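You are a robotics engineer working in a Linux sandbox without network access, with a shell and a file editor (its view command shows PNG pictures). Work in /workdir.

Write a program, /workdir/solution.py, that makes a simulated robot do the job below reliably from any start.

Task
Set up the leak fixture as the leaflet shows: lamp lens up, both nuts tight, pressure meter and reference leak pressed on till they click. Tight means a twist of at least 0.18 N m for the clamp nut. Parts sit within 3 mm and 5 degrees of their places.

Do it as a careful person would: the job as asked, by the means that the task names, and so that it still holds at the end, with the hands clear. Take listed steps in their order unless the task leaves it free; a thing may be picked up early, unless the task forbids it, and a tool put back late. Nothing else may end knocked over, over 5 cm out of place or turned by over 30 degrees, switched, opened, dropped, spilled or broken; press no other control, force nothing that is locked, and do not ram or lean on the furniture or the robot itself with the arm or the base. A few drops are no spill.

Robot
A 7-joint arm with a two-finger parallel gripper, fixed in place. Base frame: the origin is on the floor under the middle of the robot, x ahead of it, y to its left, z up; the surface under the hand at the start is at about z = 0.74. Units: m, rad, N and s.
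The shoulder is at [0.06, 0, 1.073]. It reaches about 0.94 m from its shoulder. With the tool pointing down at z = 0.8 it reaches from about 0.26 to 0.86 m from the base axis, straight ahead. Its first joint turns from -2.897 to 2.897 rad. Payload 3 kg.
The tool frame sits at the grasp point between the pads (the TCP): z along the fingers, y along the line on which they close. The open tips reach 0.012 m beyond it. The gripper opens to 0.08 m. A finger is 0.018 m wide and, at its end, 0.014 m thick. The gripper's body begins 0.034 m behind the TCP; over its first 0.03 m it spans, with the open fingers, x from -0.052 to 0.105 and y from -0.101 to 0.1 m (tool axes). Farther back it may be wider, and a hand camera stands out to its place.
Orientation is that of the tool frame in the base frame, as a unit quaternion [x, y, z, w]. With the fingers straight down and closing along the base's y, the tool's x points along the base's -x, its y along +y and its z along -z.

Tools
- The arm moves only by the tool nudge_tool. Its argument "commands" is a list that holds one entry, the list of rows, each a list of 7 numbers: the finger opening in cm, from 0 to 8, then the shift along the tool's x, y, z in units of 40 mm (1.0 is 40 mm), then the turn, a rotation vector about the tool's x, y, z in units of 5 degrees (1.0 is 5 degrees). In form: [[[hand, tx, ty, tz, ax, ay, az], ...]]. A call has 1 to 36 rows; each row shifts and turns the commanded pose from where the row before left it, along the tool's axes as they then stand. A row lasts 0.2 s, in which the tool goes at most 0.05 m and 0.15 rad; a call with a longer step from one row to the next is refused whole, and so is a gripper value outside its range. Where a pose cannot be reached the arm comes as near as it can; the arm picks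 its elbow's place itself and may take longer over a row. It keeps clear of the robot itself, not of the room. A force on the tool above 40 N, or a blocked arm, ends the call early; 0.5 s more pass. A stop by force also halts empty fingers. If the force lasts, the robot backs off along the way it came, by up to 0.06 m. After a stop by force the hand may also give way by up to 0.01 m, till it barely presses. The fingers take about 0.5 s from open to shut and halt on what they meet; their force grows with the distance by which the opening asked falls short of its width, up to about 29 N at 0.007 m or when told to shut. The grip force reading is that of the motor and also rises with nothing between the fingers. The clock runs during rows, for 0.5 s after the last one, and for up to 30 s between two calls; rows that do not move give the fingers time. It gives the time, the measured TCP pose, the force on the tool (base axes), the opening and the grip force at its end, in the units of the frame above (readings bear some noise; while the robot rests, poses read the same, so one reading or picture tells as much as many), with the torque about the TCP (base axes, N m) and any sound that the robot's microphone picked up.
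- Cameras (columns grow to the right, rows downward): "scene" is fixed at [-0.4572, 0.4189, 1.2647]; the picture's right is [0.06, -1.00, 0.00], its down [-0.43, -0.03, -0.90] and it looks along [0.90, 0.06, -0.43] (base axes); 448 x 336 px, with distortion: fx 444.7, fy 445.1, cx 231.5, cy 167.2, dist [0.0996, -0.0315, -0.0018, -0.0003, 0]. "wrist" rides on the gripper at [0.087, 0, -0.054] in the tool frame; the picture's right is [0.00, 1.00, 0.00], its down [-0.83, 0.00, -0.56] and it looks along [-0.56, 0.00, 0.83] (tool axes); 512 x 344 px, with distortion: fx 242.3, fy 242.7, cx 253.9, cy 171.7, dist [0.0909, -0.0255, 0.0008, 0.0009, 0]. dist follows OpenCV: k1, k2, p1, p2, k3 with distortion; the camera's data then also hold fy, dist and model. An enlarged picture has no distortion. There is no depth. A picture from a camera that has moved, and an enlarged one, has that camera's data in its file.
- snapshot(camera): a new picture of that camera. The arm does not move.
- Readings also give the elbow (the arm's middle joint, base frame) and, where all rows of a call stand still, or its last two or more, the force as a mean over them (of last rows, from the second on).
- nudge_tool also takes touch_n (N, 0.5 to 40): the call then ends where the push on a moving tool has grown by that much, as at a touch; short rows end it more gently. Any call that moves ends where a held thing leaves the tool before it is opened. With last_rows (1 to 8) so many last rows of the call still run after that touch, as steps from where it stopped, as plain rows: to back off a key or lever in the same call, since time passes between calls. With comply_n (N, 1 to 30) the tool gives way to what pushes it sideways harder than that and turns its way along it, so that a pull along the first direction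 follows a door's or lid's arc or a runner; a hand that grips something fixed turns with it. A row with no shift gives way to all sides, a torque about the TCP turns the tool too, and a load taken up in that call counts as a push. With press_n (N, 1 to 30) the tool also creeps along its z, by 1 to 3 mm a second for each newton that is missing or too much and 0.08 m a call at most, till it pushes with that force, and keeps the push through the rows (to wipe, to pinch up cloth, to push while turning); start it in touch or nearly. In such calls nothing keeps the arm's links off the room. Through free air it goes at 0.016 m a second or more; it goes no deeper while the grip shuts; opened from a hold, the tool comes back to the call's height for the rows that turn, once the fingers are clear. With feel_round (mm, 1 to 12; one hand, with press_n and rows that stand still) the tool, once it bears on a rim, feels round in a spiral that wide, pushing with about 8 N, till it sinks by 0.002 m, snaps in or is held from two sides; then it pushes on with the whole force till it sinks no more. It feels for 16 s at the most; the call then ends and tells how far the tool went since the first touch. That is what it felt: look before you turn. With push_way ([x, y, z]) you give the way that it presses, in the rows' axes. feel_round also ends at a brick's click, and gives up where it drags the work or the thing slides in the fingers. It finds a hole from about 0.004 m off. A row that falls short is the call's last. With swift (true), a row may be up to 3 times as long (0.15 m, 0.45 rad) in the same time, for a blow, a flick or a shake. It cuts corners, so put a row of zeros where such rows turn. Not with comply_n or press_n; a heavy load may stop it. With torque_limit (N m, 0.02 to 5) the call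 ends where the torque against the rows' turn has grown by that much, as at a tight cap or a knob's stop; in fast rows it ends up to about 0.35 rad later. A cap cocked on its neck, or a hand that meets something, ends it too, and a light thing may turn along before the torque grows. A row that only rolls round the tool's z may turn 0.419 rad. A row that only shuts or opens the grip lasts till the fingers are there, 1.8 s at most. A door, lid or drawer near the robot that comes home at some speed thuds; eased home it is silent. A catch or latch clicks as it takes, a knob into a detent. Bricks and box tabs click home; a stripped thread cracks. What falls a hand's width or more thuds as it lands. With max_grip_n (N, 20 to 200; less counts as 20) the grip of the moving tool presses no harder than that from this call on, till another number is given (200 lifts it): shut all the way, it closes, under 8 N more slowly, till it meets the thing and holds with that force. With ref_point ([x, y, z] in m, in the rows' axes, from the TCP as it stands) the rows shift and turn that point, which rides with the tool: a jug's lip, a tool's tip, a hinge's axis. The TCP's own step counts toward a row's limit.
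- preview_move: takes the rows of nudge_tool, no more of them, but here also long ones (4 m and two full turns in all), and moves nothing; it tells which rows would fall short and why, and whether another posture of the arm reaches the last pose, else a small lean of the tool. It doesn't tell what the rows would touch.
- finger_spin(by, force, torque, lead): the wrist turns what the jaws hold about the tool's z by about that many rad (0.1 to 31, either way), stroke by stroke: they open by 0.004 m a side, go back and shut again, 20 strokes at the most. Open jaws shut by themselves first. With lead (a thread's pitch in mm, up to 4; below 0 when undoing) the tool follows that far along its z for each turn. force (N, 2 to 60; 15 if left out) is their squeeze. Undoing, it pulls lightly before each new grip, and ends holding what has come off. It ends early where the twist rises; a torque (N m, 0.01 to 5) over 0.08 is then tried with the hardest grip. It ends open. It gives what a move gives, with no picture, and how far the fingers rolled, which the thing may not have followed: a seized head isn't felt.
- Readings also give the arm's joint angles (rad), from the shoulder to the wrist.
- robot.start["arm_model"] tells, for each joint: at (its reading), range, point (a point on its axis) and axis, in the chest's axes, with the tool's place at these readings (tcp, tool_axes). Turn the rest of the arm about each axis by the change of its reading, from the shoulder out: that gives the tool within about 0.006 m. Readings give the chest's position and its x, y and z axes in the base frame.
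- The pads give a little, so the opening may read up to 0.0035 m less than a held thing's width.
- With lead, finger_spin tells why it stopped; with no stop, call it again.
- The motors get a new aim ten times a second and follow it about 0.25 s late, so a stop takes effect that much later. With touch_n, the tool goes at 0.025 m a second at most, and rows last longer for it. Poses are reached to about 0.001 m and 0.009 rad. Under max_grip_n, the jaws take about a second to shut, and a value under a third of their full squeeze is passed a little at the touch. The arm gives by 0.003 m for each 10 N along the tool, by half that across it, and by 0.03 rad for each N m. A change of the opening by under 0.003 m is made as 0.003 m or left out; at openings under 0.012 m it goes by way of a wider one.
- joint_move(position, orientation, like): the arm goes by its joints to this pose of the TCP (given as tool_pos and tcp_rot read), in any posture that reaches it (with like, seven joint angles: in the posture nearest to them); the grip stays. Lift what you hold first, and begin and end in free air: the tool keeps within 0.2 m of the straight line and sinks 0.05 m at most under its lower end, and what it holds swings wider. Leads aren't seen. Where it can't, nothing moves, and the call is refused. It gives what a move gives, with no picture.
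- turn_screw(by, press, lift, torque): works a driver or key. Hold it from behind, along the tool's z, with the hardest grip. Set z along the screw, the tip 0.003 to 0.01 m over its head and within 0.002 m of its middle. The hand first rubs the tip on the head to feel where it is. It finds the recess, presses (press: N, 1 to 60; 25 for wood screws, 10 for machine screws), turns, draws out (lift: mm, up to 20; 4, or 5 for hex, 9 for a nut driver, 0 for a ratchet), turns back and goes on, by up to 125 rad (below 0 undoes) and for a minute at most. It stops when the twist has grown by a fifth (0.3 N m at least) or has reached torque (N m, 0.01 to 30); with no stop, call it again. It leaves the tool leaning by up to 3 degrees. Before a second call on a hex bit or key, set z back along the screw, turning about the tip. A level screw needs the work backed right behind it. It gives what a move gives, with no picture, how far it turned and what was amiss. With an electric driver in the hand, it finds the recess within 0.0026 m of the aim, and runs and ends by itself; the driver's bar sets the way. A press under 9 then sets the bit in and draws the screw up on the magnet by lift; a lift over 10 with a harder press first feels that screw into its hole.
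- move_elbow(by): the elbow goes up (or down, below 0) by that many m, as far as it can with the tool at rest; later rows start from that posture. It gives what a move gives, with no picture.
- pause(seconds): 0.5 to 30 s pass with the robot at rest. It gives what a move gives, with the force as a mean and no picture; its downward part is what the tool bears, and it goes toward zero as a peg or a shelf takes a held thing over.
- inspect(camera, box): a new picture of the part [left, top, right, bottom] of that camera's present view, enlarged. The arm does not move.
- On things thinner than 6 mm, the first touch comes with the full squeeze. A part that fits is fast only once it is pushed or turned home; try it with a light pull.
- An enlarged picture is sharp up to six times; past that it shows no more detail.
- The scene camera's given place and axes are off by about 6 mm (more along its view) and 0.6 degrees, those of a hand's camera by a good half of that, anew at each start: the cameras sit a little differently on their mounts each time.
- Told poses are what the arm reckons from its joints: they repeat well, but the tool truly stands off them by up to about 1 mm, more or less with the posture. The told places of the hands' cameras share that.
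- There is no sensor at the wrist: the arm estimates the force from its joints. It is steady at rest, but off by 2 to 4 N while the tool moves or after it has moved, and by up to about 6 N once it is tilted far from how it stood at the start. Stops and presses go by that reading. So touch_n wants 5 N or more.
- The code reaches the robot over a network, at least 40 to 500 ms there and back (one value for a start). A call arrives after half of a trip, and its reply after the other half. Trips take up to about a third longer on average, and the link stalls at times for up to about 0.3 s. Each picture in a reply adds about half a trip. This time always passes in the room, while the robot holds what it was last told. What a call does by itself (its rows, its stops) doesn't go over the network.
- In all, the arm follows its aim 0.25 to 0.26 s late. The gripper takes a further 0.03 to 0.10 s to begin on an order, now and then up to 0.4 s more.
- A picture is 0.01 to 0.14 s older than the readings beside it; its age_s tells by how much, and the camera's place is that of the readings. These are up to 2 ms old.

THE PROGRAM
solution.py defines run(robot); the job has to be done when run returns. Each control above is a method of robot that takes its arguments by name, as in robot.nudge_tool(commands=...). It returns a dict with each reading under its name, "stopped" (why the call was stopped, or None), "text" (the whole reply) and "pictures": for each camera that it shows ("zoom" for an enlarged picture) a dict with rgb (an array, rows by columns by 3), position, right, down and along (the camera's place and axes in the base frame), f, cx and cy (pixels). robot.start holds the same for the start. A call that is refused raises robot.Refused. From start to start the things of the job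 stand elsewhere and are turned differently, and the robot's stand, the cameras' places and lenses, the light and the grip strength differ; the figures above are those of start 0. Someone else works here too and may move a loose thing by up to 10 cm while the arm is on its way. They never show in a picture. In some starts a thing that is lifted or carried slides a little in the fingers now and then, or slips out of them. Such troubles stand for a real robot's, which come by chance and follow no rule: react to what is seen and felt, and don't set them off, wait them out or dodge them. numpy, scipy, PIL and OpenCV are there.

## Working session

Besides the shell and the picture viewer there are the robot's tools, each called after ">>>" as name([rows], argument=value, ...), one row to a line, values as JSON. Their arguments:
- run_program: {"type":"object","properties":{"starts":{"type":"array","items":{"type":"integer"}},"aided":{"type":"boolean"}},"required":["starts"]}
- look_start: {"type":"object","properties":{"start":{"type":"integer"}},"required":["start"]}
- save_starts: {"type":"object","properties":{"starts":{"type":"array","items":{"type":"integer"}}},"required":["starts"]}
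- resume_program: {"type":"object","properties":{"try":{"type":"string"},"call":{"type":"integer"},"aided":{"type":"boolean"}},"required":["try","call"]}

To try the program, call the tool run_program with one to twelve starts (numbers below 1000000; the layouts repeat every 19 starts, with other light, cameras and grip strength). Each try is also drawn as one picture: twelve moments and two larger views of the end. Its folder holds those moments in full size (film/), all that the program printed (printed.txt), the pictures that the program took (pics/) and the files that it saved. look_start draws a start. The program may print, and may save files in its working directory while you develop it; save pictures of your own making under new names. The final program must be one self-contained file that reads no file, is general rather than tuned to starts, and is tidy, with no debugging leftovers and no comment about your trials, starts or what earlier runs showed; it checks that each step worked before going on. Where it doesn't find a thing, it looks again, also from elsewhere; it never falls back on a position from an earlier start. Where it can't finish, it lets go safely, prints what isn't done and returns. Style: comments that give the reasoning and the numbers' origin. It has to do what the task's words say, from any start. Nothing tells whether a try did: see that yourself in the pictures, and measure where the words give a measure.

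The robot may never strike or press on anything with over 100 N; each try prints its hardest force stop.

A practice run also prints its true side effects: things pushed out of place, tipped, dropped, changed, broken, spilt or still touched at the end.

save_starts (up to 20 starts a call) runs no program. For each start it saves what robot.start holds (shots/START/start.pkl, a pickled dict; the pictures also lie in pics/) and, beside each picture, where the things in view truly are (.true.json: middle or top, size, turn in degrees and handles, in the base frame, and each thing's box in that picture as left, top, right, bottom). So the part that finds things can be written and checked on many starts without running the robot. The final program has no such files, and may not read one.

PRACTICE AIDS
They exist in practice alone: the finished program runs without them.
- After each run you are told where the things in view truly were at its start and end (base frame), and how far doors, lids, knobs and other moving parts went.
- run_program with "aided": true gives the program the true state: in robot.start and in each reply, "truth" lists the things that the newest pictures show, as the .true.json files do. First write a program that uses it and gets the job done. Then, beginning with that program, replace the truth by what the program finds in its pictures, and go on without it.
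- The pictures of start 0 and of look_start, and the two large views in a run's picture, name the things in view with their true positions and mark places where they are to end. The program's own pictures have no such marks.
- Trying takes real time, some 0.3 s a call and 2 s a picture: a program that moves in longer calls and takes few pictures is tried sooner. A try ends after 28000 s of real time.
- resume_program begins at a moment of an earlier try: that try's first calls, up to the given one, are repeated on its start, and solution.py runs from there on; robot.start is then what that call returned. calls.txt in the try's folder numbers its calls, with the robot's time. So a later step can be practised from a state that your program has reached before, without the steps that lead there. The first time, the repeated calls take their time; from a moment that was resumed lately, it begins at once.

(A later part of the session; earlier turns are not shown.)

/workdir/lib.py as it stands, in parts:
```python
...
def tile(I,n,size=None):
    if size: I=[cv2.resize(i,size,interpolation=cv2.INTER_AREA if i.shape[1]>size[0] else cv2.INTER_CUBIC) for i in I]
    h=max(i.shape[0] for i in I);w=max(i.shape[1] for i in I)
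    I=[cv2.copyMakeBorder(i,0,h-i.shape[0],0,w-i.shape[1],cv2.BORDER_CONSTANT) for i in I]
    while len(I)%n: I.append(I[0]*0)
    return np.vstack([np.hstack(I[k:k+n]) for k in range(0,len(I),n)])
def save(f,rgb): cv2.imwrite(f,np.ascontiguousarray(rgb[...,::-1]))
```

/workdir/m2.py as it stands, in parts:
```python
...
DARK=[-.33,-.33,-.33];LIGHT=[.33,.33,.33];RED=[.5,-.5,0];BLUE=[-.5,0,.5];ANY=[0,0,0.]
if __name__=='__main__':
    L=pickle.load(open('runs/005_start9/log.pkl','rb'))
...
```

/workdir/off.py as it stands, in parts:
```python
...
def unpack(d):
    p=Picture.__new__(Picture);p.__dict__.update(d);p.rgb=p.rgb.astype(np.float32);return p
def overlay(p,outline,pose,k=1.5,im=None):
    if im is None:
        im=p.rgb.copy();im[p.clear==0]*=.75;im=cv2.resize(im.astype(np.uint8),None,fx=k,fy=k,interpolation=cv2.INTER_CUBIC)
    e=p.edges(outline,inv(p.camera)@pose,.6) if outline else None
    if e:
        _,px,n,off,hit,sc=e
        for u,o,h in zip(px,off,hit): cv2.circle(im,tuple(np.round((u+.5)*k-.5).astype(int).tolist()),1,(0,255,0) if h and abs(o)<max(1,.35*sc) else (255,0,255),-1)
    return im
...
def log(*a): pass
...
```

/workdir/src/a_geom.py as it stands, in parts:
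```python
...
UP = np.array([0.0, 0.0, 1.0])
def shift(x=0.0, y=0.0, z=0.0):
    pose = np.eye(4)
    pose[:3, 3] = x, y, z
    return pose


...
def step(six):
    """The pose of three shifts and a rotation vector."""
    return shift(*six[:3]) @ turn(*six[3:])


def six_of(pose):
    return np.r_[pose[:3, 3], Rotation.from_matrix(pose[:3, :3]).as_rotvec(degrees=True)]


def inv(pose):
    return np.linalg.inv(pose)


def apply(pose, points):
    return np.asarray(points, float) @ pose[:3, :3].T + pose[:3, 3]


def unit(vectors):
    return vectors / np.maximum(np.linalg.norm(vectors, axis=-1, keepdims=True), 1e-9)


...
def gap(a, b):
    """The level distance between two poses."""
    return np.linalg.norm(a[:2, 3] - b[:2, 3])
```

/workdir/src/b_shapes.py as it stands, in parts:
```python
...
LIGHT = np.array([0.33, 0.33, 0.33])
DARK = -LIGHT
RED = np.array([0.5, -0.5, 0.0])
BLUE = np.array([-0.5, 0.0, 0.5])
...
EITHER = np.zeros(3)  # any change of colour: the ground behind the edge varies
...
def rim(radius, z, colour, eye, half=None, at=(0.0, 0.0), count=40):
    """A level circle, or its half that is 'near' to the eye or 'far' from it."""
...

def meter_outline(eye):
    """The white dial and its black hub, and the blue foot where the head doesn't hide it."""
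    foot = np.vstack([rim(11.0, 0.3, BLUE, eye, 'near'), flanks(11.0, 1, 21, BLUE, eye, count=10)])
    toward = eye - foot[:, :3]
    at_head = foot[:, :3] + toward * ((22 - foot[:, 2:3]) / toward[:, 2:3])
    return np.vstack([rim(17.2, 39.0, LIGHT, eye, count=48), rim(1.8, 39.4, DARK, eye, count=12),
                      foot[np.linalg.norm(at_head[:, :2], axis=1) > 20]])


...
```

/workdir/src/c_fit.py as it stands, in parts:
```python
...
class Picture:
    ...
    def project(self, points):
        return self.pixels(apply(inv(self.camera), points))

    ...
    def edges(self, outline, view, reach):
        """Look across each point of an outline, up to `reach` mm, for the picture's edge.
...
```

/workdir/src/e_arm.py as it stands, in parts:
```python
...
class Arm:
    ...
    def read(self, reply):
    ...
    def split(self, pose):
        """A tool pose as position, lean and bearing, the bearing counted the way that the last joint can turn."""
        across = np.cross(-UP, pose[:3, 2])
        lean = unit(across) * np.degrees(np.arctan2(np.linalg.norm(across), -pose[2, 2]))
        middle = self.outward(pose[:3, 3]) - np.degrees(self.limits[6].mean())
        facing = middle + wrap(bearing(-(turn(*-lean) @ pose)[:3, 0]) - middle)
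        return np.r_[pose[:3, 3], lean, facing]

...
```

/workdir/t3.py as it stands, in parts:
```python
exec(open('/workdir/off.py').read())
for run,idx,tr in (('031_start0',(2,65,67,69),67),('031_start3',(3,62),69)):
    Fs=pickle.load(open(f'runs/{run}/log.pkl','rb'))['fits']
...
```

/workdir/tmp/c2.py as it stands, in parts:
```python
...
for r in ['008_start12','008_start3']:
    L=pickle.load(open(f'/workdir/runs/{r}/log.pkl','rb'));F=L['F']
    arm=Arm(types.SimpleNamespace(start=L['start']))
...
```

View /workdir/tmp/b.png

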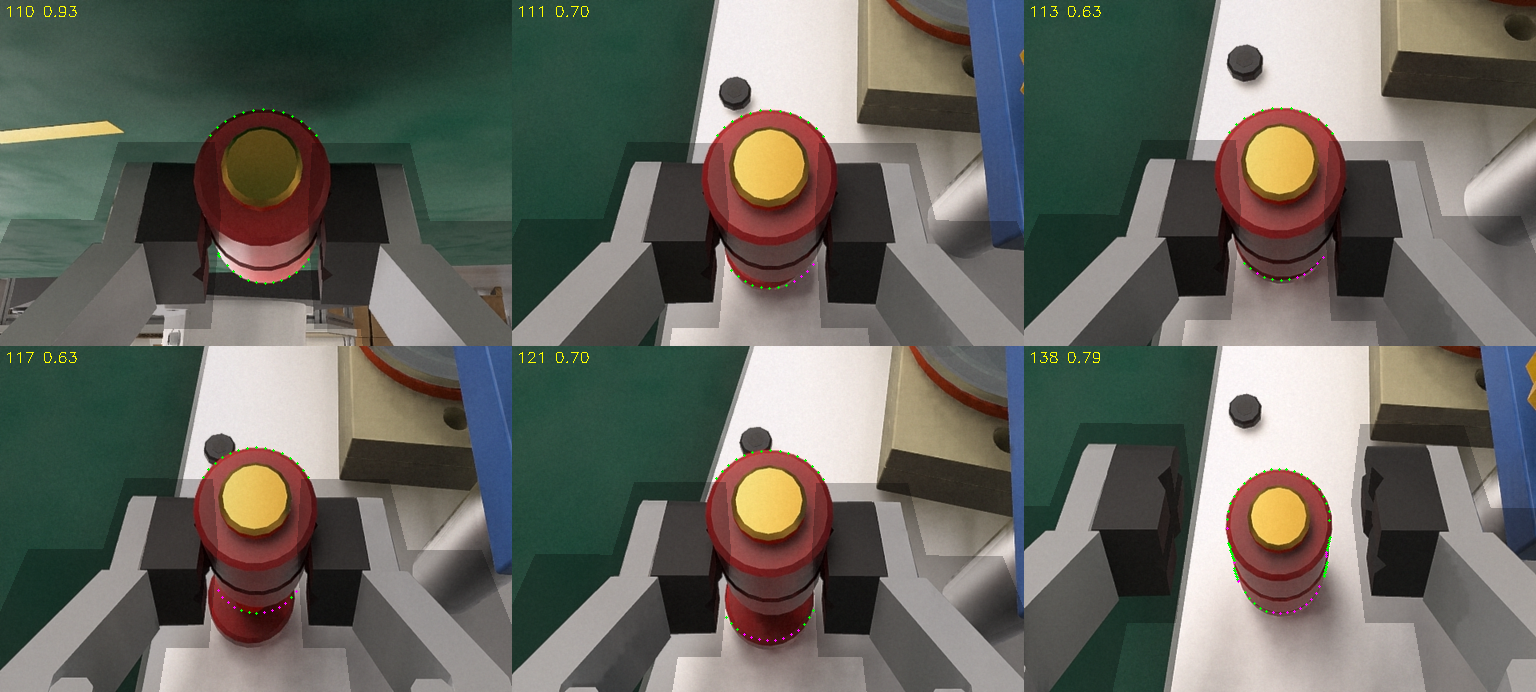

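View /workdir/tmp/a.png

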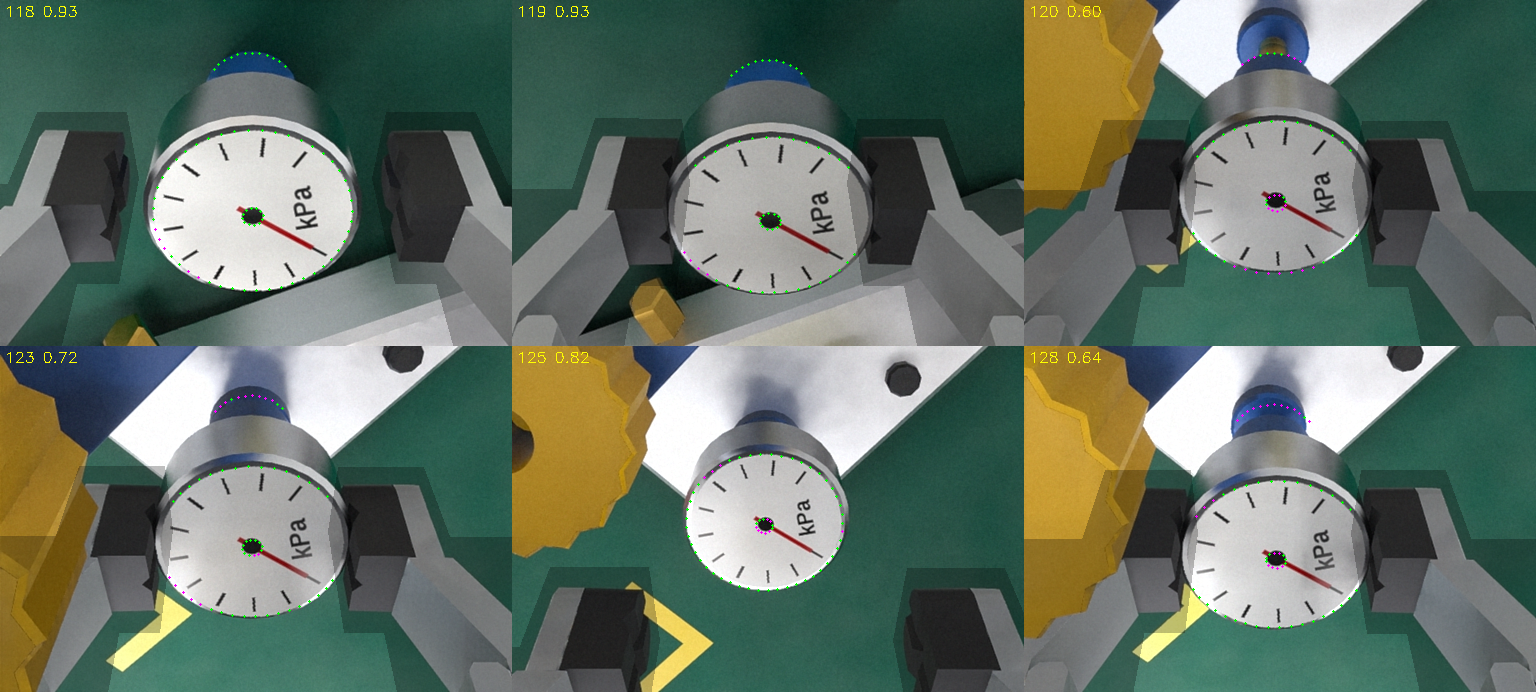

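```bash
cd /workdir && cat > tmp/z.py <<'E'
exec(open('/workdir/off.py').read())
import sys
run=sys.argv[1];L=pickle.load(open(f'/workdir/runs/{run}/log.pkl','rb'));Fs=L['fits']
ims=[]
for i in map(int,sys.argv[2].split(',')):
    f=Fs[i];p=unpack(f['p']);c=p.project(apply(f['pose'],[0,0,float(sys.argv[3])]));w=int(sys.argv[4])
    x,y=int(c[0]-w),int(max(0,c[1]-w))
    im=p.rgb[y:y+2*w,x:x+2*w];im=(255*(im/255)**.7).astype(np.uint8);ims.append(cv2.resize(im,(600,600),interpolation=cv2.INTER_CUBIC))
save('/workdir/tmp/a.png',tile(ims,3))
E
python3 tmp/z.py 032_start18 117,119,123 25 135; cp tmp/a.png tmp/b.png; python3 tmp/z.py 032_start0 103,110,113 25 105; for s in 0 1 7 13 18; do grep -A40 "plan pressure" runs/032_start$s/log.txt | grep -E "hold|close" | head -6 | cut -c1-120; echo; done
```

```text
 215.9 close [ 0.04 -0.68  0.53  0.   -0.   -0.  ] [ 0.93 -0.31 -0.33  0.14 -0.07  0.11] 0.87
 217.4 closed 37.0 29.4 [-0.7  1.6  0.9]
 218.6 hold [-7.99  0.21 36.04] [-0.18  0.39  0.03 -0.17  0.59 -0.  ] 0.95 37.0
 229.7 hold [-8.12  0.06 36.11] [-0.11 -0.04  0.08  0.23 -0.05 -0.  ] 0.82 37.0
 234.8 hold [-6.49  0.34 35.43] [ 1.26  0.1  -0.78 -0.37  0.76 -0.  ] 0.75 37.0

 339.4 close [ 0.  0.  0. -0.  0.  0.] [-0.6   0.62  0.26  0.53  0.17  0.18] 0.0
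 341.3 closed 0.0 29.5 [ 0.2 -1.9  0.8]
 374.3 close [-0.07 -0.09 -0.15  0.   -0.   -0.  ] [-0.8  -0.53 -0.62  0.47  0.05 -0.2 ] 1.0
 376.8 closed 37.0 38.5 [-0.1 -0.5  0.9]
 378.3 hold [-5.94  0.22 35.16] [ 0.42 -0.45 -0.39  0.07  0.39  0.  ] 1.0 37.0
 384.4 hold [-5.79  0.   35.02] [ 0.15 -0.08 -0.14  0.27 -0.01  0.  ] 0.87 37.0

 331.2 close [-0.67 -0.68 -0.26 -0.   -0.    0.  ] [ 0.76  0.32 -1.2  -0.27  0.3   0.15] 0.36
 332.4 closed 37.2 26.4 [0.5 0.7 2. ]
 333.6 hold [-8.12 -0.07 35.61] [ 0.12  0.33 -0.58 -0.14 -0.09 -0.  ] 0.66 37.2
 343.4 hold [-7.26  0.03 35.39] [ 0.61  0.05 -0.29 -0.11  0.51 -0.  ] 0.88 37.2
 351.1 hold [-5.32 -0.2  34.77] [ 1.43 -0.12 -0.75  0.22  1.07 -0.  ] 0.83 37.2

 275.0 close [ 0.02 -0.25 -0.74 -0.    0.    0.  ] [ 0.02  0.07 -0.19  0.16  0.03 -0.09] 1.0
 276.4 closed 37.0 35.9 [0.2 2.3 1.2]
 277.6 hold [-6.44  0.17 34.32] [ 0.64  0.38 -0.23 -0.07  0.41  0.  ] 0.96 37.0
 289.9 hold [-6.49  0.05 34.3 ] [-0.03 -0.04 -0.01  0.19 -0.04  0.  ] 0.75 37.0
 294.7 hold [-4.91  0.27 33.75] [ 1.15  0.08 -0.65 -0.29  0.93  0.  ] 0.82 37.0

 275.9 close [-0.51 -0.12 -0.42 -0.    0.   -0.  ] [-0.37  0.68  0.06 -0.09 -0.07  0.34] 0.93
 277.4 closed 36.7 37.0 [-0.5 -1.4 -0.8]
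 278.6 hold [-6.3   0.06 34.01] [ 0.82  0.8  -0.63 -0.13  0.49  0.  ] 0.93 36.7
 284.2 hold [-6.93 -0.1  37.85] [-0.34 -0.03  3.91  0.27 -0.65 -0.  ] 0.6 36.5
 284.2 hold [-12.57   0.22  40.57] [-4.83  0.11  6.95 -0.13 -3.21  0.01] 0.64 36.5
 284.2 hold unclear 0.64
```

View /workdir/tmp/b.png

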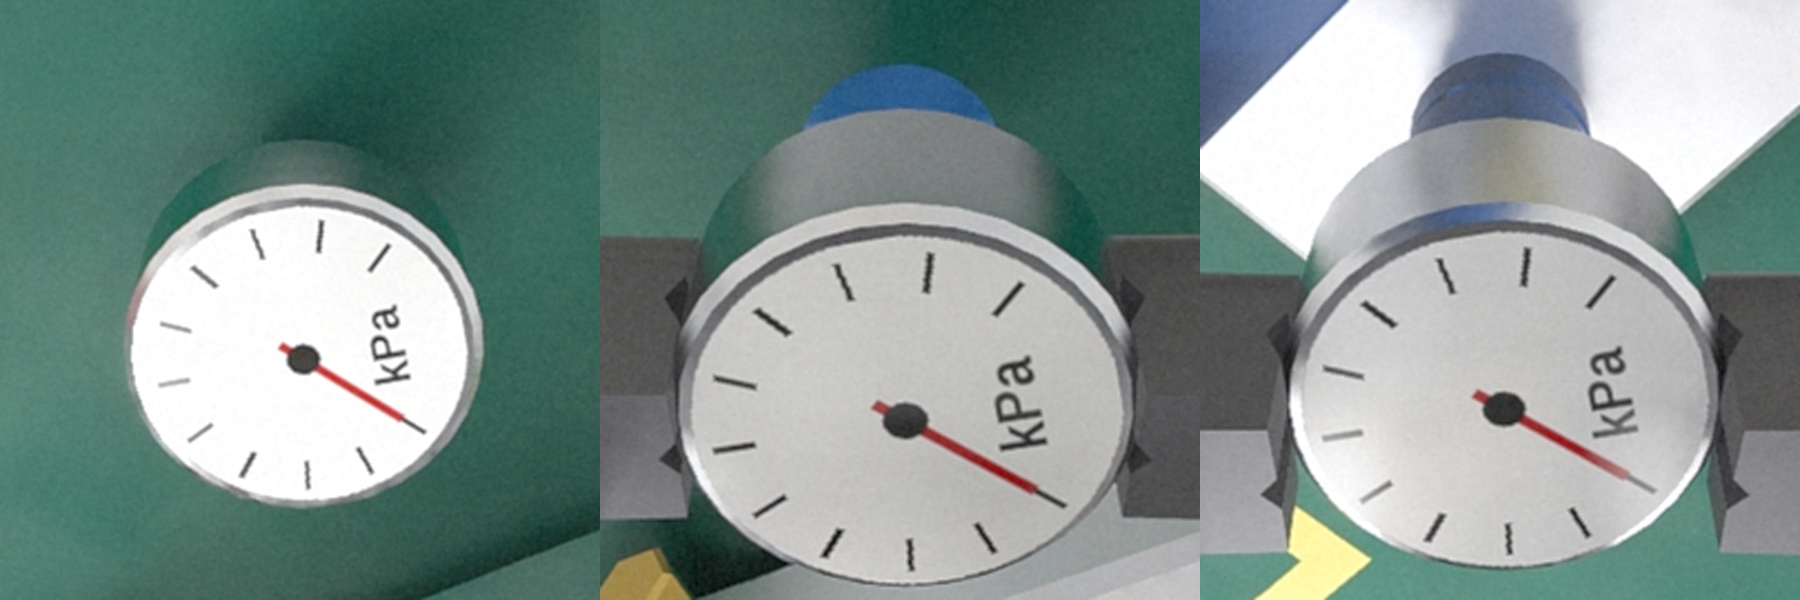

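View /workdir/tmp/a.png

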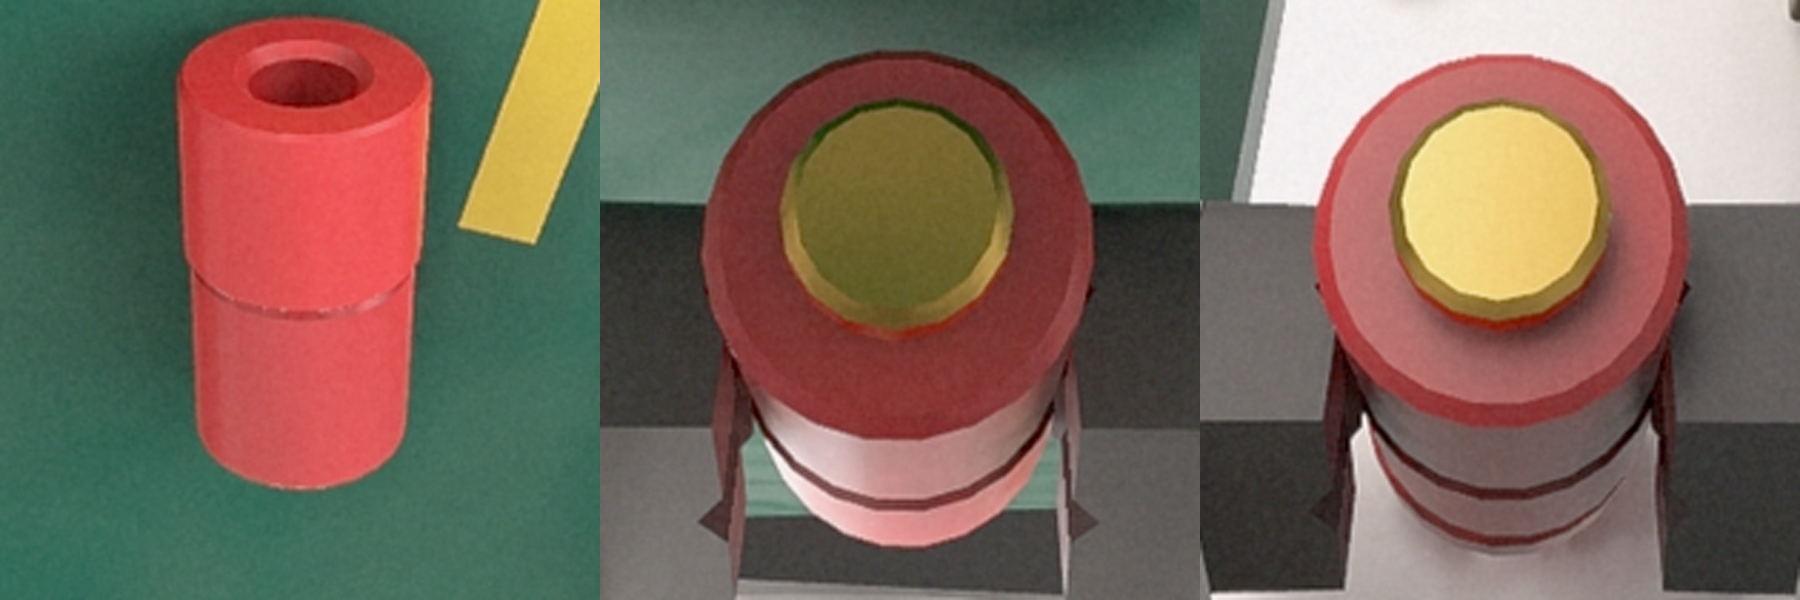

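```bash
cd /workdir && cat > m6.py <<'E'
# joint calibration of circular features
exec(open('/workdir/off.py').read())
from scipy.optimize import least_squares
def load(runs,name):
    out=[]
    for r in runs:
        Fs=pickle.load(open(f'/workdir/runs/{r}/log.pkl','rb'))['fits']
        seen={}
        for i,f in enumerate(Fs):
            if f['outline']==name and f['score']>.55 and f['score']>seen.get(f['clock'],(0,))[0]: seen[f['clock']]=(f['score'],i,f)
        out+=[(r,i,f) for _,i,f in seen.values()]
    return out
def calib(groups,feats,iters=4,reach=(1.2,.8,.5,.5)):
    # feats: dict name -> [r,z,colour,half,free_r,free_z,cond]; groups: [pictures,pose,slack]
    for it in range(iters):
        obs=[]
        for g,(pics,pose,slack) in enumerate(groups):
            for p in pics:
                view=inv(p.camera)@pose;eye=inv(view)[:3,3]
                for n,(r,z,c,h,fr,fz,cond) in feats.items():
                    if cond and not cond(eye): continue
                    e=p.edges(lambda eye:rim(r,z,c,eye,h,count=48),view,reach[it])
                    if e is None: continue
                    pts,px,nr,off,hit,sc=e
                    if hit.sum()>2: obs.append((g,p,n,unit(pts[hit]*[1,1,0]),(px+nr*off[:,None])[hit],nr[hit],sc))
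        keys=[(n,k) for n,f in feats.items() for k in (0,1) if f[4+k]]
        def res(x,split=False):
            F={n:list(f[:2]) for n,f in feats.items()}
            for (n,k),d in zip(keys,x): F[n][k]+=d
            X=x[len(keys):].reshape(-1,6);P=[shift(*gr[1][:3,3])@step(d*(np.array(gr[2])>0))@shift(*-gr[1][:3,3])@gr[1] for gr,d in zip(groups,X)]
            R=[np.sum((p.project(apply(P[g],u*F[n][0]+UP*F[n][1]))-px)*nr,1)/sc/.1 for g,p,n,u,px,nr,sc in obs]
            if split: return F,P,R
            return np.concatenate(R+[(X/np.maximum([gr[2] for gr in groups],.01)).ravel(),x[:len(keys)]/1.])
        s=least_squares(res,np.zeros(len(keys)+6*len(groups)),loss='cauchy',max_nfev=8)
        F,P,R=res(s.x,True)
        for n in feats: feats[n][:2]=F[n]
        for gr,p in zip(groups,P): gr[1]=p
    for n in feats:
        r=np.concatenate([a for a,o in zip(R,obs) if o[2]==n]or[[0]])*.1
        print(n,np.round(feats[n][:2],2),'n',len(r),'mad',np.median(abs(r)).round(3),'in',np.mean(abs(r)<.25).round(2))
RUNS=['031_start3']+[f'032_start{s}' for s in (0,1,7,13,18)]
if __name__=='__main__':
    D=load(RUNS,'meter_outline');groups=[]
    for r,i,f in D:
        p=unpack(f['p']);d=np.linalg.norm(p.camera[:3,3]-f['pose'][:3,3])
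        if d>260: continue
        held=abs(p.opening-37)<1.5
        if groups and not held and groups[-1][3]==r and groups[-1][4] and gap(groups[-1][1],f['pose'])<3 and f['pose'][2,3]<745: groups[-1][0].append(p)
        else: groups.append([[p],f['pose'],[3,3,3,0,0,0] if f['pose'][2,3]<745 and not held else [3,3,3,2,2,0],r,not held])
    print([(g[3][-2:],len(g[0])) for g in groups])
    G=[g[:3] for g in groups]
    feats=dict(dial=[17.2,39,LIGHT,None,1,0,None],hub=[1.8,39.4,DARK,None,1,1,None],cham=[18,38.5,DARK,'near',1,1,None],cham2=[19,37.5,EITHER,'near',1,1,None],
      low=[19,22.5,EITHER,'near',1,1,None],foot=[11,.3,BLUE,'near',0,1,lambda eye:np.hypot(*eye[:2])>.62*eye[2]])
    calib(G,feats)
    for g,g0 in zip(G,groups): print(g0[3],len(g[0]),g[1][:3,3].round(1),six_of(g[1]@inv(g0[1]))[3:].round(1),(g[1]-g0[1])[:3,3].round(1))
E
time python3 m6.py
```

```text
[('t3', 2), ('t3', 1), ('t3', 1), ('t3', 1), ('t3', 1), ('t0', 2), ('t0', 1), ('t0', 1), ('t0', 1), ('t0', 1), ('t1', 1), ('t1', 2), ('t1', 1), ('t1', 1), ('t1', 1), ('t1', 1), ('t7', 1), ('t7', 1), ('t7', 1), ('t7', 1), ('t7', 1), ('13', 2), ('13', 1), ('13', 1), ('13', 1), ('13', 1), ('18', 2), ('18', 1), ('18', 1), ('18', 1), ('18', 1), ('18', 1), ('18', 1), ('18', 1)]
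dial [16.94 39.  ] n 1380 mad 0.062 in 0.88
hub [ 1.77 39.07] n 1872 mad 0.023 in 0.99
cham [17.81 38.63] n 568 mad 0.027 in 0.98
cham2 [18.9  37.71] n 577 mad 0.033 in 0.97
low [18.8  23.47] n 595 mad 0.036 in 0.92
foot [11.    0.17] n 90 mad 0.051 in 0.93
031_start3 2 [706.6 250.7 740.8] [0. 0. 0.] [-1.   0.1  2.1]
031_start3 1 [706.9 251.8 752.5] [-0.1 -0.5 -0. ] [-0.1  0.1  0.4]
031_start3 1 [518.7 418.3 796.1] [ 0.   0.5 -0. ] [ 0.2 -0.   0.5]
031_start3 1 [521.1 419.7 770.2] [-0.1  0.4 -0. ] [-0.3 -0.2 -0.2]
031_start3 1 [519.4 419.5 768.3] [-0.8 -0.7 -0. ] [ 0.8 -0.8  0.1]
032_start0 2 [607.2 146.7 740.6] [0. 0. 0.] [-0.2 -0.3 -0.2]
032_start0 1 [607.  146.6 753.3] [ 0.4 -0.5 -0. ] [-0.2  0.   0.6]
032_start0 1 [414.2 525.9 796.4] [-0.2  0.5 -0. ] [ 0.3 -0.1  0.7]
032_start0 1 [413.8 525.9 769.8] [ 0.1  1.6 -0. ] [-1.4  0.1 -0.5]
032_start0 1 [413.9 525.4 769.2] [-0.1  0.6 -0. ] [-0.7 -0.3 -1. ]
032_start1 1 [713.7 447.4 740.1] [0. 0. 0.] [ 0.  -0.5 -0.2]
032_start1 2 [663.1 513.  739.6] [0. 0. 0.] [0.5 0.3 1. ]
032_start1 1 [663.  513.6 751.7] [-0.1  0.5  0. ] [0.3 0.2 0.7]
032_start1 1 [481.5 453.7 797.5] [-0.3  0.5  0. ] [ 0.2 -0.3  0.5]
032_start1 1 [482.1 454.5 769.2] [ 0.2  1.7 -0. ] [-1.5  0.1 -0.5]
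032_start1 1 [482.2 453.9 768.5] [-0.3 -0.6 -0. ] [ 0.8 -0.4  0. ]
032_start7 1 [668.1 429.2 740.6] [0. 0. 0.] [-0.4 -0.9  1.9]
032_start7 1 [667.7 429.6 752.9] [-0.1  0.3  0. ] [-0.6 -1.1  1.2]
032_start7 1 [553.8 382.5 799.2] [-0.1  0.5  0. ] [ 0.2 -0.   0.6]
032_start7 1 [555.4 382.3 770.6] [-0.3  0.7  0. ] [-0.4 -0.3  0.1]
032_start7 1 [553.7 381.7 769. ] [-1.3  0.2 -0. ] [-0.  -1.1 -0.1]
032_start13 2 [761.6 151.6 740.4] [0. 0. 0.] [-0.9 -0.2  2. ]
032_start13 1 [761.8 151.7 751.9] [ 0.1 -0.4  0. ] [-0.3 -0.   0.7]
032_start13 1 [447.9 490.3 796. ] [-0.2  0.4 -0. ] [ 0.3 -0.1  0.7]
032_start13 1 [448.2 490.5 769.5] [0.  1.4 0. ] [-1.1  0.1 -0.2]
032_start13 1 [447.5 490.  768.8] [-0.9 -0.6 -0. ] [ 0.9 -0.7  0.3]
032_start18 2 [692.7 467.4 740.6] [0. 0. 0.] [0.8 0.4 2. ]
032_start18 1 [692.9 466.  752.2] [-0.2  0.4 -0. ] [0.3 0.1 0.7]
032_start18 1 [482.8 454.2 791.6] [ 0.1 -2.3  0. ] [4.4 0.1 3.4]
032_start18 1 [483.  454.5 769.5] [0.3 1.6 0. ] [-1.5  0.3 -0.6]
032_start18 1 [482.8 454.1 768.7] [1.2 1.2 0. ] [-1.9  0.5 -2.5]
032_start18 1 [483.1 454.  768.8] [1.5 1.4 0. ] [-2.3  0.7 -3.4]
032_start18 1 [482.8 454.2 768.6] [ 1.4  1.5 -0. ] [-4.2  0.7 -3.3]
032_start18 1 [483.  453.7 780.7] [ 0.7  3.4 -0. ] [-4.4  0.3 -2.8]
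real	0m36.161s
user	0m42.408s
sys	0m0.300s
```

```bash
cd /workdir && cat > tmp/m7.py <<'E'
__name__='x'
exec(open('/workdir/m6.py').read())
D=load(RUNS,'leak_outline');groups=[]
for r,i,f in D:
    p=unpack(f['p']);d=np.linalg.norm(p.camera[:3,3]-f['pose'][:3,3]);eye=apply(inv(f['pose']),p.camera[:3,3])
    if d>260 or eye[2]<60 or f['score']<.72: continue
    if r=='032_start1' and i>125: continue
    held=abs(p.opening-20)<1.8;mat=f['pose'][2,3]<755 and not held
    if groups and mat and groups[-1][3]==r and groups[-1][4] and gap(groups[-1][1],f['pose'])<3: groups[-1][0].append(p)
    else: groups.append([[p],f['pose'],[3,3,3,0,0,2] if mat else [3,3,3,2,2,2],r,mat,i,np.degrees(np.arctan2(np.hypot(*eye[:2]),eye[2]-40))])
print([(g[3][-2:],len(g[0]),g[5],int(g[6])) for g in groups])
G=[g[:3] for g in groups]
axial=lambda eye:np.hypot(*eye[:2])<.45*(eye[2]-40)
feats=dict(top=[10.1,39.7,RED,'far',1,1,None],cap=[5.5,43,-RED,None,1,1,axial],capn=[5.5,43,-RED,'near',1,1,lambda e:not axial(e)],topn=[10.4,39,EITHER,'near',1,1,None],
  g1=[10.5,20.3,LIGHT,'near',1,1,None],g2=[11,18.5,DARK,'near',1,1,None],foot=[10.7,.3,RED,'near',1,0,lambda eye:True])
calib(G,feats,5,(1.2,.8,.6,.4,.4))
for g,g0 in zip(G,groups): print(g0[3],g0[5],len(g[0]),g[1][:3,3].round(1),six_of(g[1]@inv(g0[1]))[3:].round(1),(g[1]-g0[1])[:3,3].round(1))
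def outl(eye): return np.vstack([rim(r,z,c,eye,h) for r,z,c,h,_,_,cond in feats.values() if not cond or cond(eye)])
ims=[]
for g in G[::3][:6]:
    p=g[0][0];c=p.project(apply(g[1],[0,0,25]));im=overlay(p,outl,g[1],3);x,y=(3*c-300).astype(int).clip(0);ims.append(im[y:y+600,x:x+600])
save('/workdir/tmp/a.png',tile(ims,3))
E
python3 tmp/m7.py
```

```text
[('t3', 2, 155, 41), ('t3', 1, 158, 13), ('t3', 1, 164, 9), ('t0', 2, 108, 44), ('t0', 1, 110, 15), ('t0', 1, 115, 22), ('t0', 3, 124, 48), ('t0', 1, 133, 15), ('t0', 1, 134, 19), ('t0', 1, 136, 22), ('t0', 1, 138, 15), ('t1', 2, 113, 45), ('t7', 2, 122, 42), ('t7', 1, 124, 10), ('t7', 1, 134, 7), ('13', 2, 137, 44), ('13', 1, 139, 16), ('13', 1, 140, 20), ('13', 1, 145, 14)]
top [10.4  39.12] n 549 mad 0.043 in 0.96
cap [ 5.89 43.66] n 803 mad 0.039 in 1.0
capn [ 5.88 43.31] n 155 mad 0.056 in 0.97
topn [10.38 39.16] n 358 mad 0.062 in 0.94
g1 [10.67 19.12] n 364 mad 0.05 in 0.98
g2 [11.23 18.9 ] n 345 mad 0.073 in 0.96
foot [11.42  0.3 ] n 329 mad 0.083 in 0.88
031_start3 155 2 [791.4   5.1 750. ] [-0.  0.  0.] [ 0.9 -0.7 -1.3]
031_start3 158 1 [790.6   4.3 762.3] [0.5 0.5 0.4] [ 1.1 -0.6 -0.7]
031_start3 164 1 [630.5 307.1 767.6] [-0.2 -0.1 -0. ] [-0.1  0.1 -1.6]
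032_start0 108 2 [598.3 266.8 749.5] [ 0. -0.  0.] [-0.4 -0.4 -1. ]
032_start0 110 1 [598.2 265.4 761.1] [ 0.1 -0.1 -0.1] [-2.1 -1.  -1. ]
032_start0 115 1 [528.  411.8 791.4] [ 1.4  0.2 -0.1] [-0.1  0.9 -1.2]
032_start0 124 3 [463.7 355.5 749.7] [ 0.   0.  -0.1] [ 0.4  0.1 -0.9]
032_start0 133 1 [463.7 354.9 761.9] [-0.2  0.3 -0.3] [ 1.9  0.9 -1. ]
032_start0 134 1 [527.3 411.3 794.9] [0.7 1.4 0.1] [-0.8  0.4 -0.7]
032_start0 136 1 [525.5 412.9 768.8] [ 1.1  0.9 -0. ] [-1.2  1.2 -1.7]
032_start0 138 1 [525.8 412.9 767.8] [1.2 1.6 0. ] [-0.7  0.6  0.8]
032_start1 113 2 [704.6 225.1 749.6] [ 0.   0.  -0.1] [-0.5  0.2 -1.1]
032_start7 122 2 [572.8 167.6 750.5] [-0.   0.  -0.1] [ 1.   0.1 -1.4]
032_start7 124 1 [572.3 167.1 763.2] [ 0.1 -0.5 -0.1] [ 3.1  0.5 -0.5]
032_start7 134 1 [667.3 270.4 767.5] [-0.3 -0.2  0. ] [-0.   0.1 -1.9]
032_start13 137 2 [577.1 136.7 750.3] [-0.   0.  -0.1] [ 0.2  0.1 -0.8]
032_start13 139 1 [577.2 137.1 763. ] [ 0.   0.3 -0.2] [ 2.  -0.3 -0.9]
032_start13 140 1 [562.  376.4 794.1] [ 0.9  1.1 -0.1] [-0.7  0.6 -1. ]
032_start13 145 1 [560.4 377.9 767.9] [0.9 1.  0. ] [-0.4  0.4  0.4]
```

View /workdir/tmp/a.png

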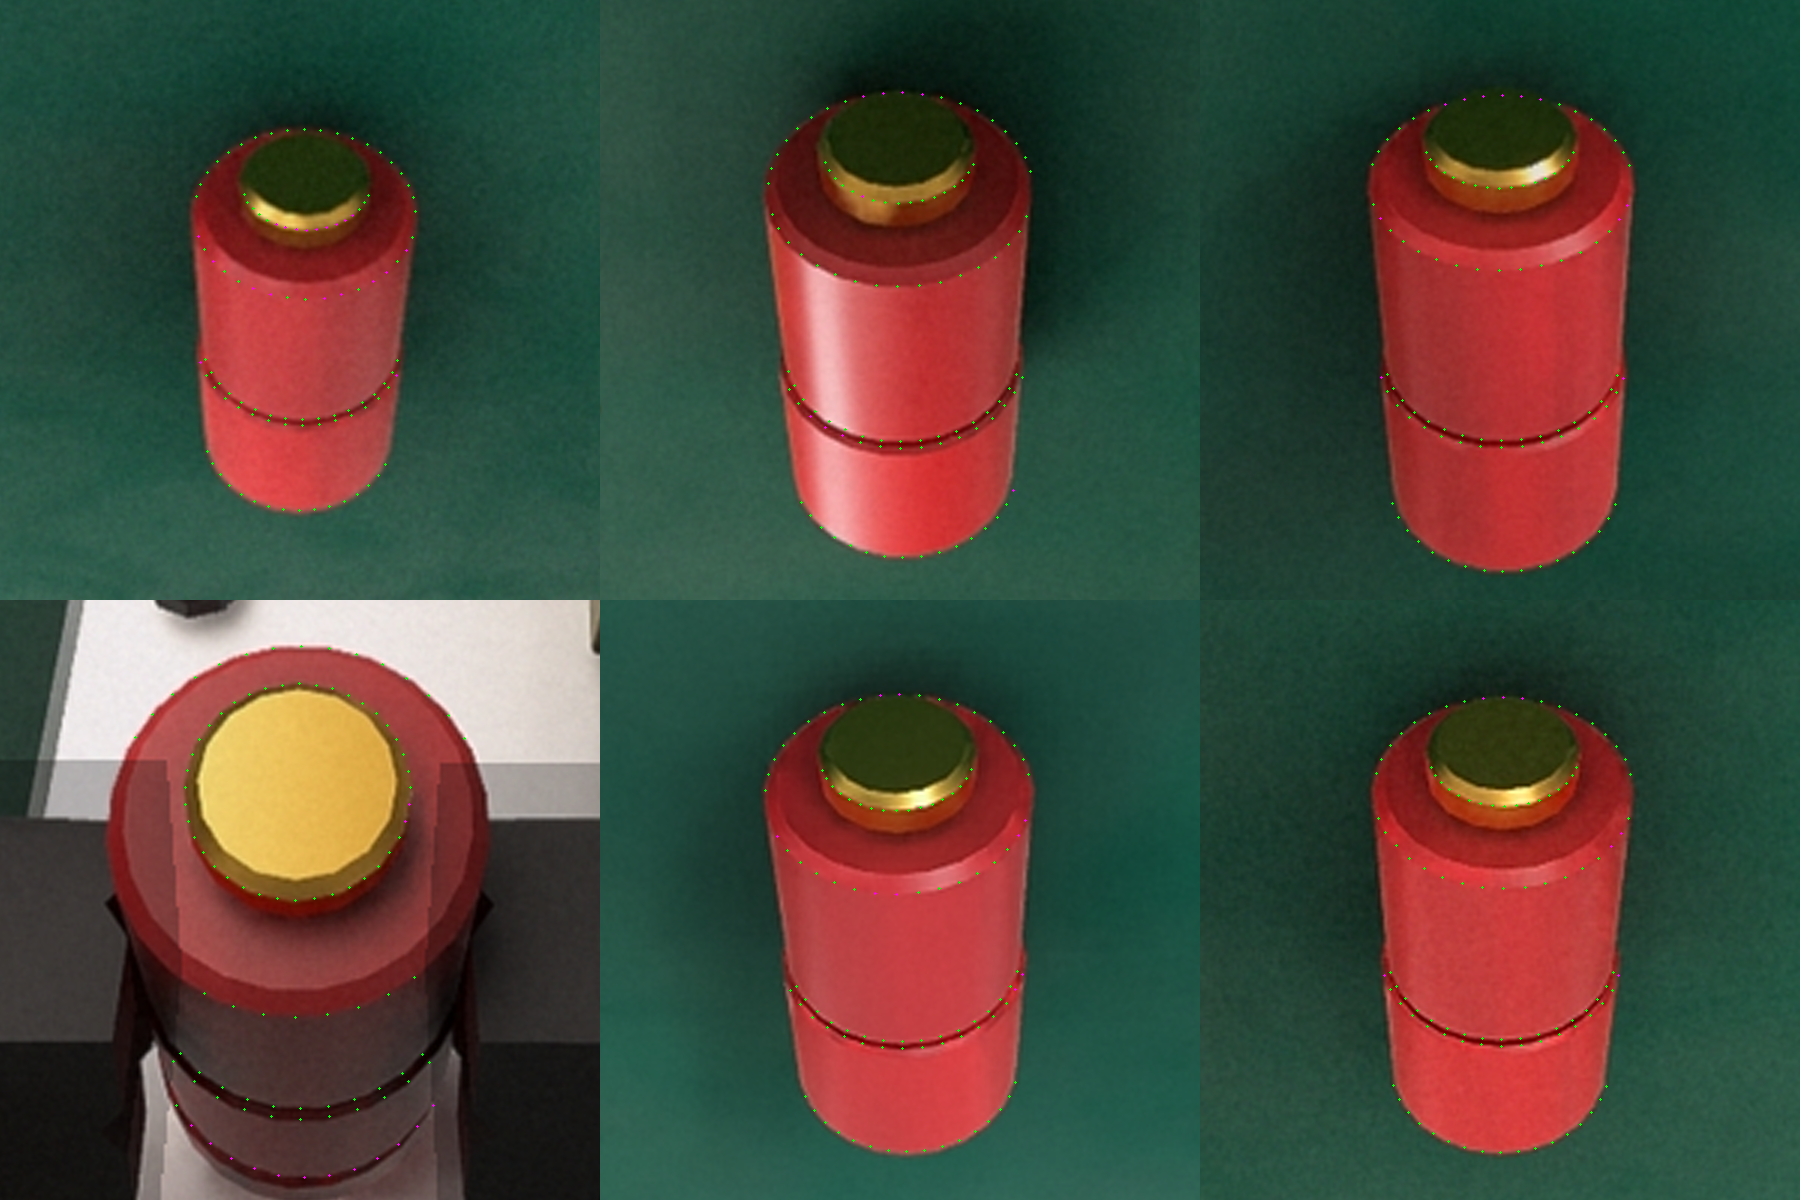

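```bash
cd /workdir && python3 - <<'E'
s=open('tmp/m7.py').read()
a=s.index('feats=dict');b=s.index('calib(G')
s=s[:a]+"""feats=dict(top=[10.45,39.1,RED,'far',0,1,None],cap=[5.9,43.5,-RED,None,1,1,axial],capn=[5.9,43.3,-RED,'near',0,1,lambda e:not axial(e)],topn=[10.45,39.1,EITHER,'near',0,1,None],
  g1=[10.5,19.1,LIGHT,'near',0,1,None],g2=[11,18.7,DARK,'near',0,1,None],foot=[11,.5,RED,'near',0,0,lambda eye:not axial(eye) or eye[2]<0])
"""+s[b:]
open('tmp/m7.py','w').write(s)
E
python3 tmp/m7.py
```

```text
[('t3', 2, 155, 41), ('t3', 1, 158, 13), ('t3', 1, 164, 9), ('t0', 2, 108, 44), ('t0', 1, 110, 15), ('t0', 1, 115, 22), ('t0', 3, 124, 48), ('t0', 1, 133, 15), ('t0', 1, 134, 19), ('t0', 1, 136, 22), ('t0', 1, 138, 15), ('t1', 2, 113, 45), ('t7', 2, 122, 42), ('t7', 1, 124, 10), ('t7', 1, 134, 7), ('13', 2, 137, 44), ('13', 1, 139, 16), ('13', 1, 140, 20), ('13', 1, 145, 14)]
top [10.45 40.13] n 556 mad 0.043 in 0.97
cap [ 5.92 44.61] n 799 mad 0.034 in 1.0
capn [ 5.9  44.44] n 156 mad 0.062 in 0.97
topn [10.45 40.36] n 356 mad 0.049 in 0.98
g1 [10.5  19.93] n 396 mad 0.049 in 0.94
g2 [11.   19.55] n 376 mad 0.065 in 0.87
foot [11.   0.5] n 156 mad 0.064 in 0.95
031_start3 155 2 [792.2   4.2 750. ] [-0.   0.  -0.1] [ 1.7 -1.6 -1.3]
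031_start3 158 1 [791.5   3.5 762.8] [-0.   0.   0.4] [ 2.  -1.5 -0.3]
031_start3 164 1 [630.8 306.9 766.3] [-0.6 -0.5 -0. ] [ 0.1 -0.1 -2.9]
032_start0 108 2 [597.2 266.5 749.5] [ 0.  -0.  -0.3] [-1.5 -0.7 -1. ]
032_start0 110 1 [597.2 264.9 761.5] [-0.2  0.4 -0.1] [-3.1 -1.6 -0.5]
032_start0 115 1 [525.4 414.4 788.9] [ 4.5  3.2 -0. ] [-2.7  3.5 -3.6]
032_start0 124 3 [464.6 356.1 749.7] [ 0.   0.  -0.1] [ 1.3  0.7 -0.9]
032_start0 133 1 [464.7 355.4 762.3] [ 0.1 -0.2 -0.3] [ 2.9  1.5 -0.6]
032_start0 134 1 [525.8 412.6 792.8] [ 2.3  3.  -0.1] [-2.3  1.7 -2.7]
032_start0 136 1 [525.8 412.7 767.8] [ 0.7  0.5 -0. ] [-0.9  1.  -2.8]
032_start0 138 1 [526.1 412.7 766.6] [0.9 1.1 0. ] [-0.3  0.4 -0.5]
032_start1 113 2 [703.7 225.5 749.7] [-0. -0.  0.] [-1.4  0.7 -1.1]
032_start7 122 2 [574.1 167.9 750.3] [0. 0. 0.] [ 2.3  0.4 -1.6]
032_start7 124 1 [573.5 167.3 763.6] [ 0.2 -1.2 -0.1] [ 4.3  0.6 -0.1]
032_start7 134 1 [667.6 270.2 766.2] [-0.6 -0.6 -0. ] [ 0.3 -0.1 -3.2]
032_start13 137 2 [578.2 136.5 750.2] [-0.   0.  -0.2] [ 1.4 -0.1 -0.8]
032_start13 139 1 [578.4 137.1 763.5] [-0.  -0.3 -0.2] [ 3.1 -0.2 -0.5]
032_start13 140 1 [560.5 377.3 792.3] [ 2.   2.9 -0.1] [-2.2  1.6 -2.9]
032_start13 145 1 [560.7 377.7 766.7] [0.5 0.5 0. ] [-0.1  0.2 -0.8]
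```

```bash
cd /workdir && sed -i 's/\[3,3,3,0,0,2\] if mat/[3,3,3,2,2,2] if mat/' tmp/m7.py && sed -i "s/top=\[10.45,39.1,RED,'far',0,1/top=[10.45,39.1,RED,'far',1,1/; s/topn=\[10.45,39.1,EITHER,'near',0,1/topn=[10.45,39.1,EITHER,'near',1,1/;s/g1=\[10.5,19.1,LIGHT,'near',0/g1=[10.5,19.1,LIGHT,'near',1/" tmp/m7.py && sed -i 's/six_of(g\[1\]@inv(g0\[1\]))\[3:\].round(1)/tilt_of(g[1]).round(1)/' tmp/m7.py && python3 tmp/m7.py
```

```text
[('t3', 2, 155, 41), ('t3', 1, 158, 13), ('t3', 1, 164, 9), ('t0', 2, 108, 44), ('t0', 1, 110, 15), ('t0', 1, 115, 22), ('t0', 3, 124, 48), ('t0', 1, 133, 15), ('t0', 1, 134, 19), ('t0', 1, 136, 22), ('t0', 1, 138, 15), ('t1', 2, 113, 45), ('t7', 2, 122, 42), ('t7', 1, 124, 10), ('t7', 1, 134, 7), ('13', 2, 137, 44), ('13', 1, 139, 16), ('13', 1, 140, 20), ('13', 1, 145, 14)]
top [10.39 39.11] n 550 mad 0.039 in 0.97
cap [ 5.96 43.08] n 800 mad 0.032 in 1.0
capn [ 5.9 43. ] n 156 mad 0.063 in 0.97
topn [10.47 38.91] n 364 mad 0.045 in 0.98
g1 [10.44 18.99] n 413 mad 0.043 in 1.0
g2 [11.   18.78] n 393 mad 0.052 in 0.97
foot [11.   0.5] n 157 mad 0.035 in 1.0
031_start3 155 2 [791.4   5.  750.7] 91.2 [ 0.9 -0.8 -0.6]
031_start3 158 1 [790.7   4.2 763. ] 91.3 [ 1.2 -0.7 -0.1]
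031_start3 164 1 [630.9 306.7 767.4] 0.2 [ 0.3 -0.3 -1.8]
032_start0 108 2 [598.2 267.  750.1] 91.0 [-0.5 -0.2 -0.4]
032_start0 110 1 [598.1 265.4 761.8] 91.2 [-2.1 -1.1 -0.3]
032_start0 115 1 [525.6 414.2 790. ] 0.6 [-2.5  3.3 -2.6]
032_start0 124 3 [463.6 355.5 750.4] 91.1 [ 0.3  0.2 -0.2]
032_start0 133 1 [463.8 354.9 762.5] 91.4 [ 2.   0.9 -0.3]
032_start0 134 1 [526.  412.5 793.8] 0.4 [-2.1  1.6 -1.7]
032_start0 136 1 [526.1 412.5 768.9] 0.7 [-0.7  0.8 -1.7]
032_start0 138 1 [526.3 412.6 767.6] 0.4 [-0.2  0.2  0.6]
032_start1 113 2 [704.5 225.1 750.4] 91.5 [-0.5  0.2 -0.3]
032_start7 122 2 [572.9 167.6 751.4] 91.6 [ 1.1  0.1 -0.5]
032_start7 124 1 [572.4 167.1 763.8] 91.4 [3.2 0.5 0.1]
032_start7 134 1 [667.6 270.1 767.4] 0.4 [ 0.4 -0.2 -2. ]
032_start13 137 2 [577.1 136.6 751. ] 91.3 [ 0.3 -0.  -0.1]
032_start13 139 1 [577.3 137.1 763.7] 91.5 [ 2.1 -0.2 -0.3]
032_start13 140 1 [560.7 377.2 793.4] 1.3 [-2.   1.4 -1.8]
032_start13 145 1 [560.9 377.6 767.8] 0.5 [0.1 0.1 0.3]
```

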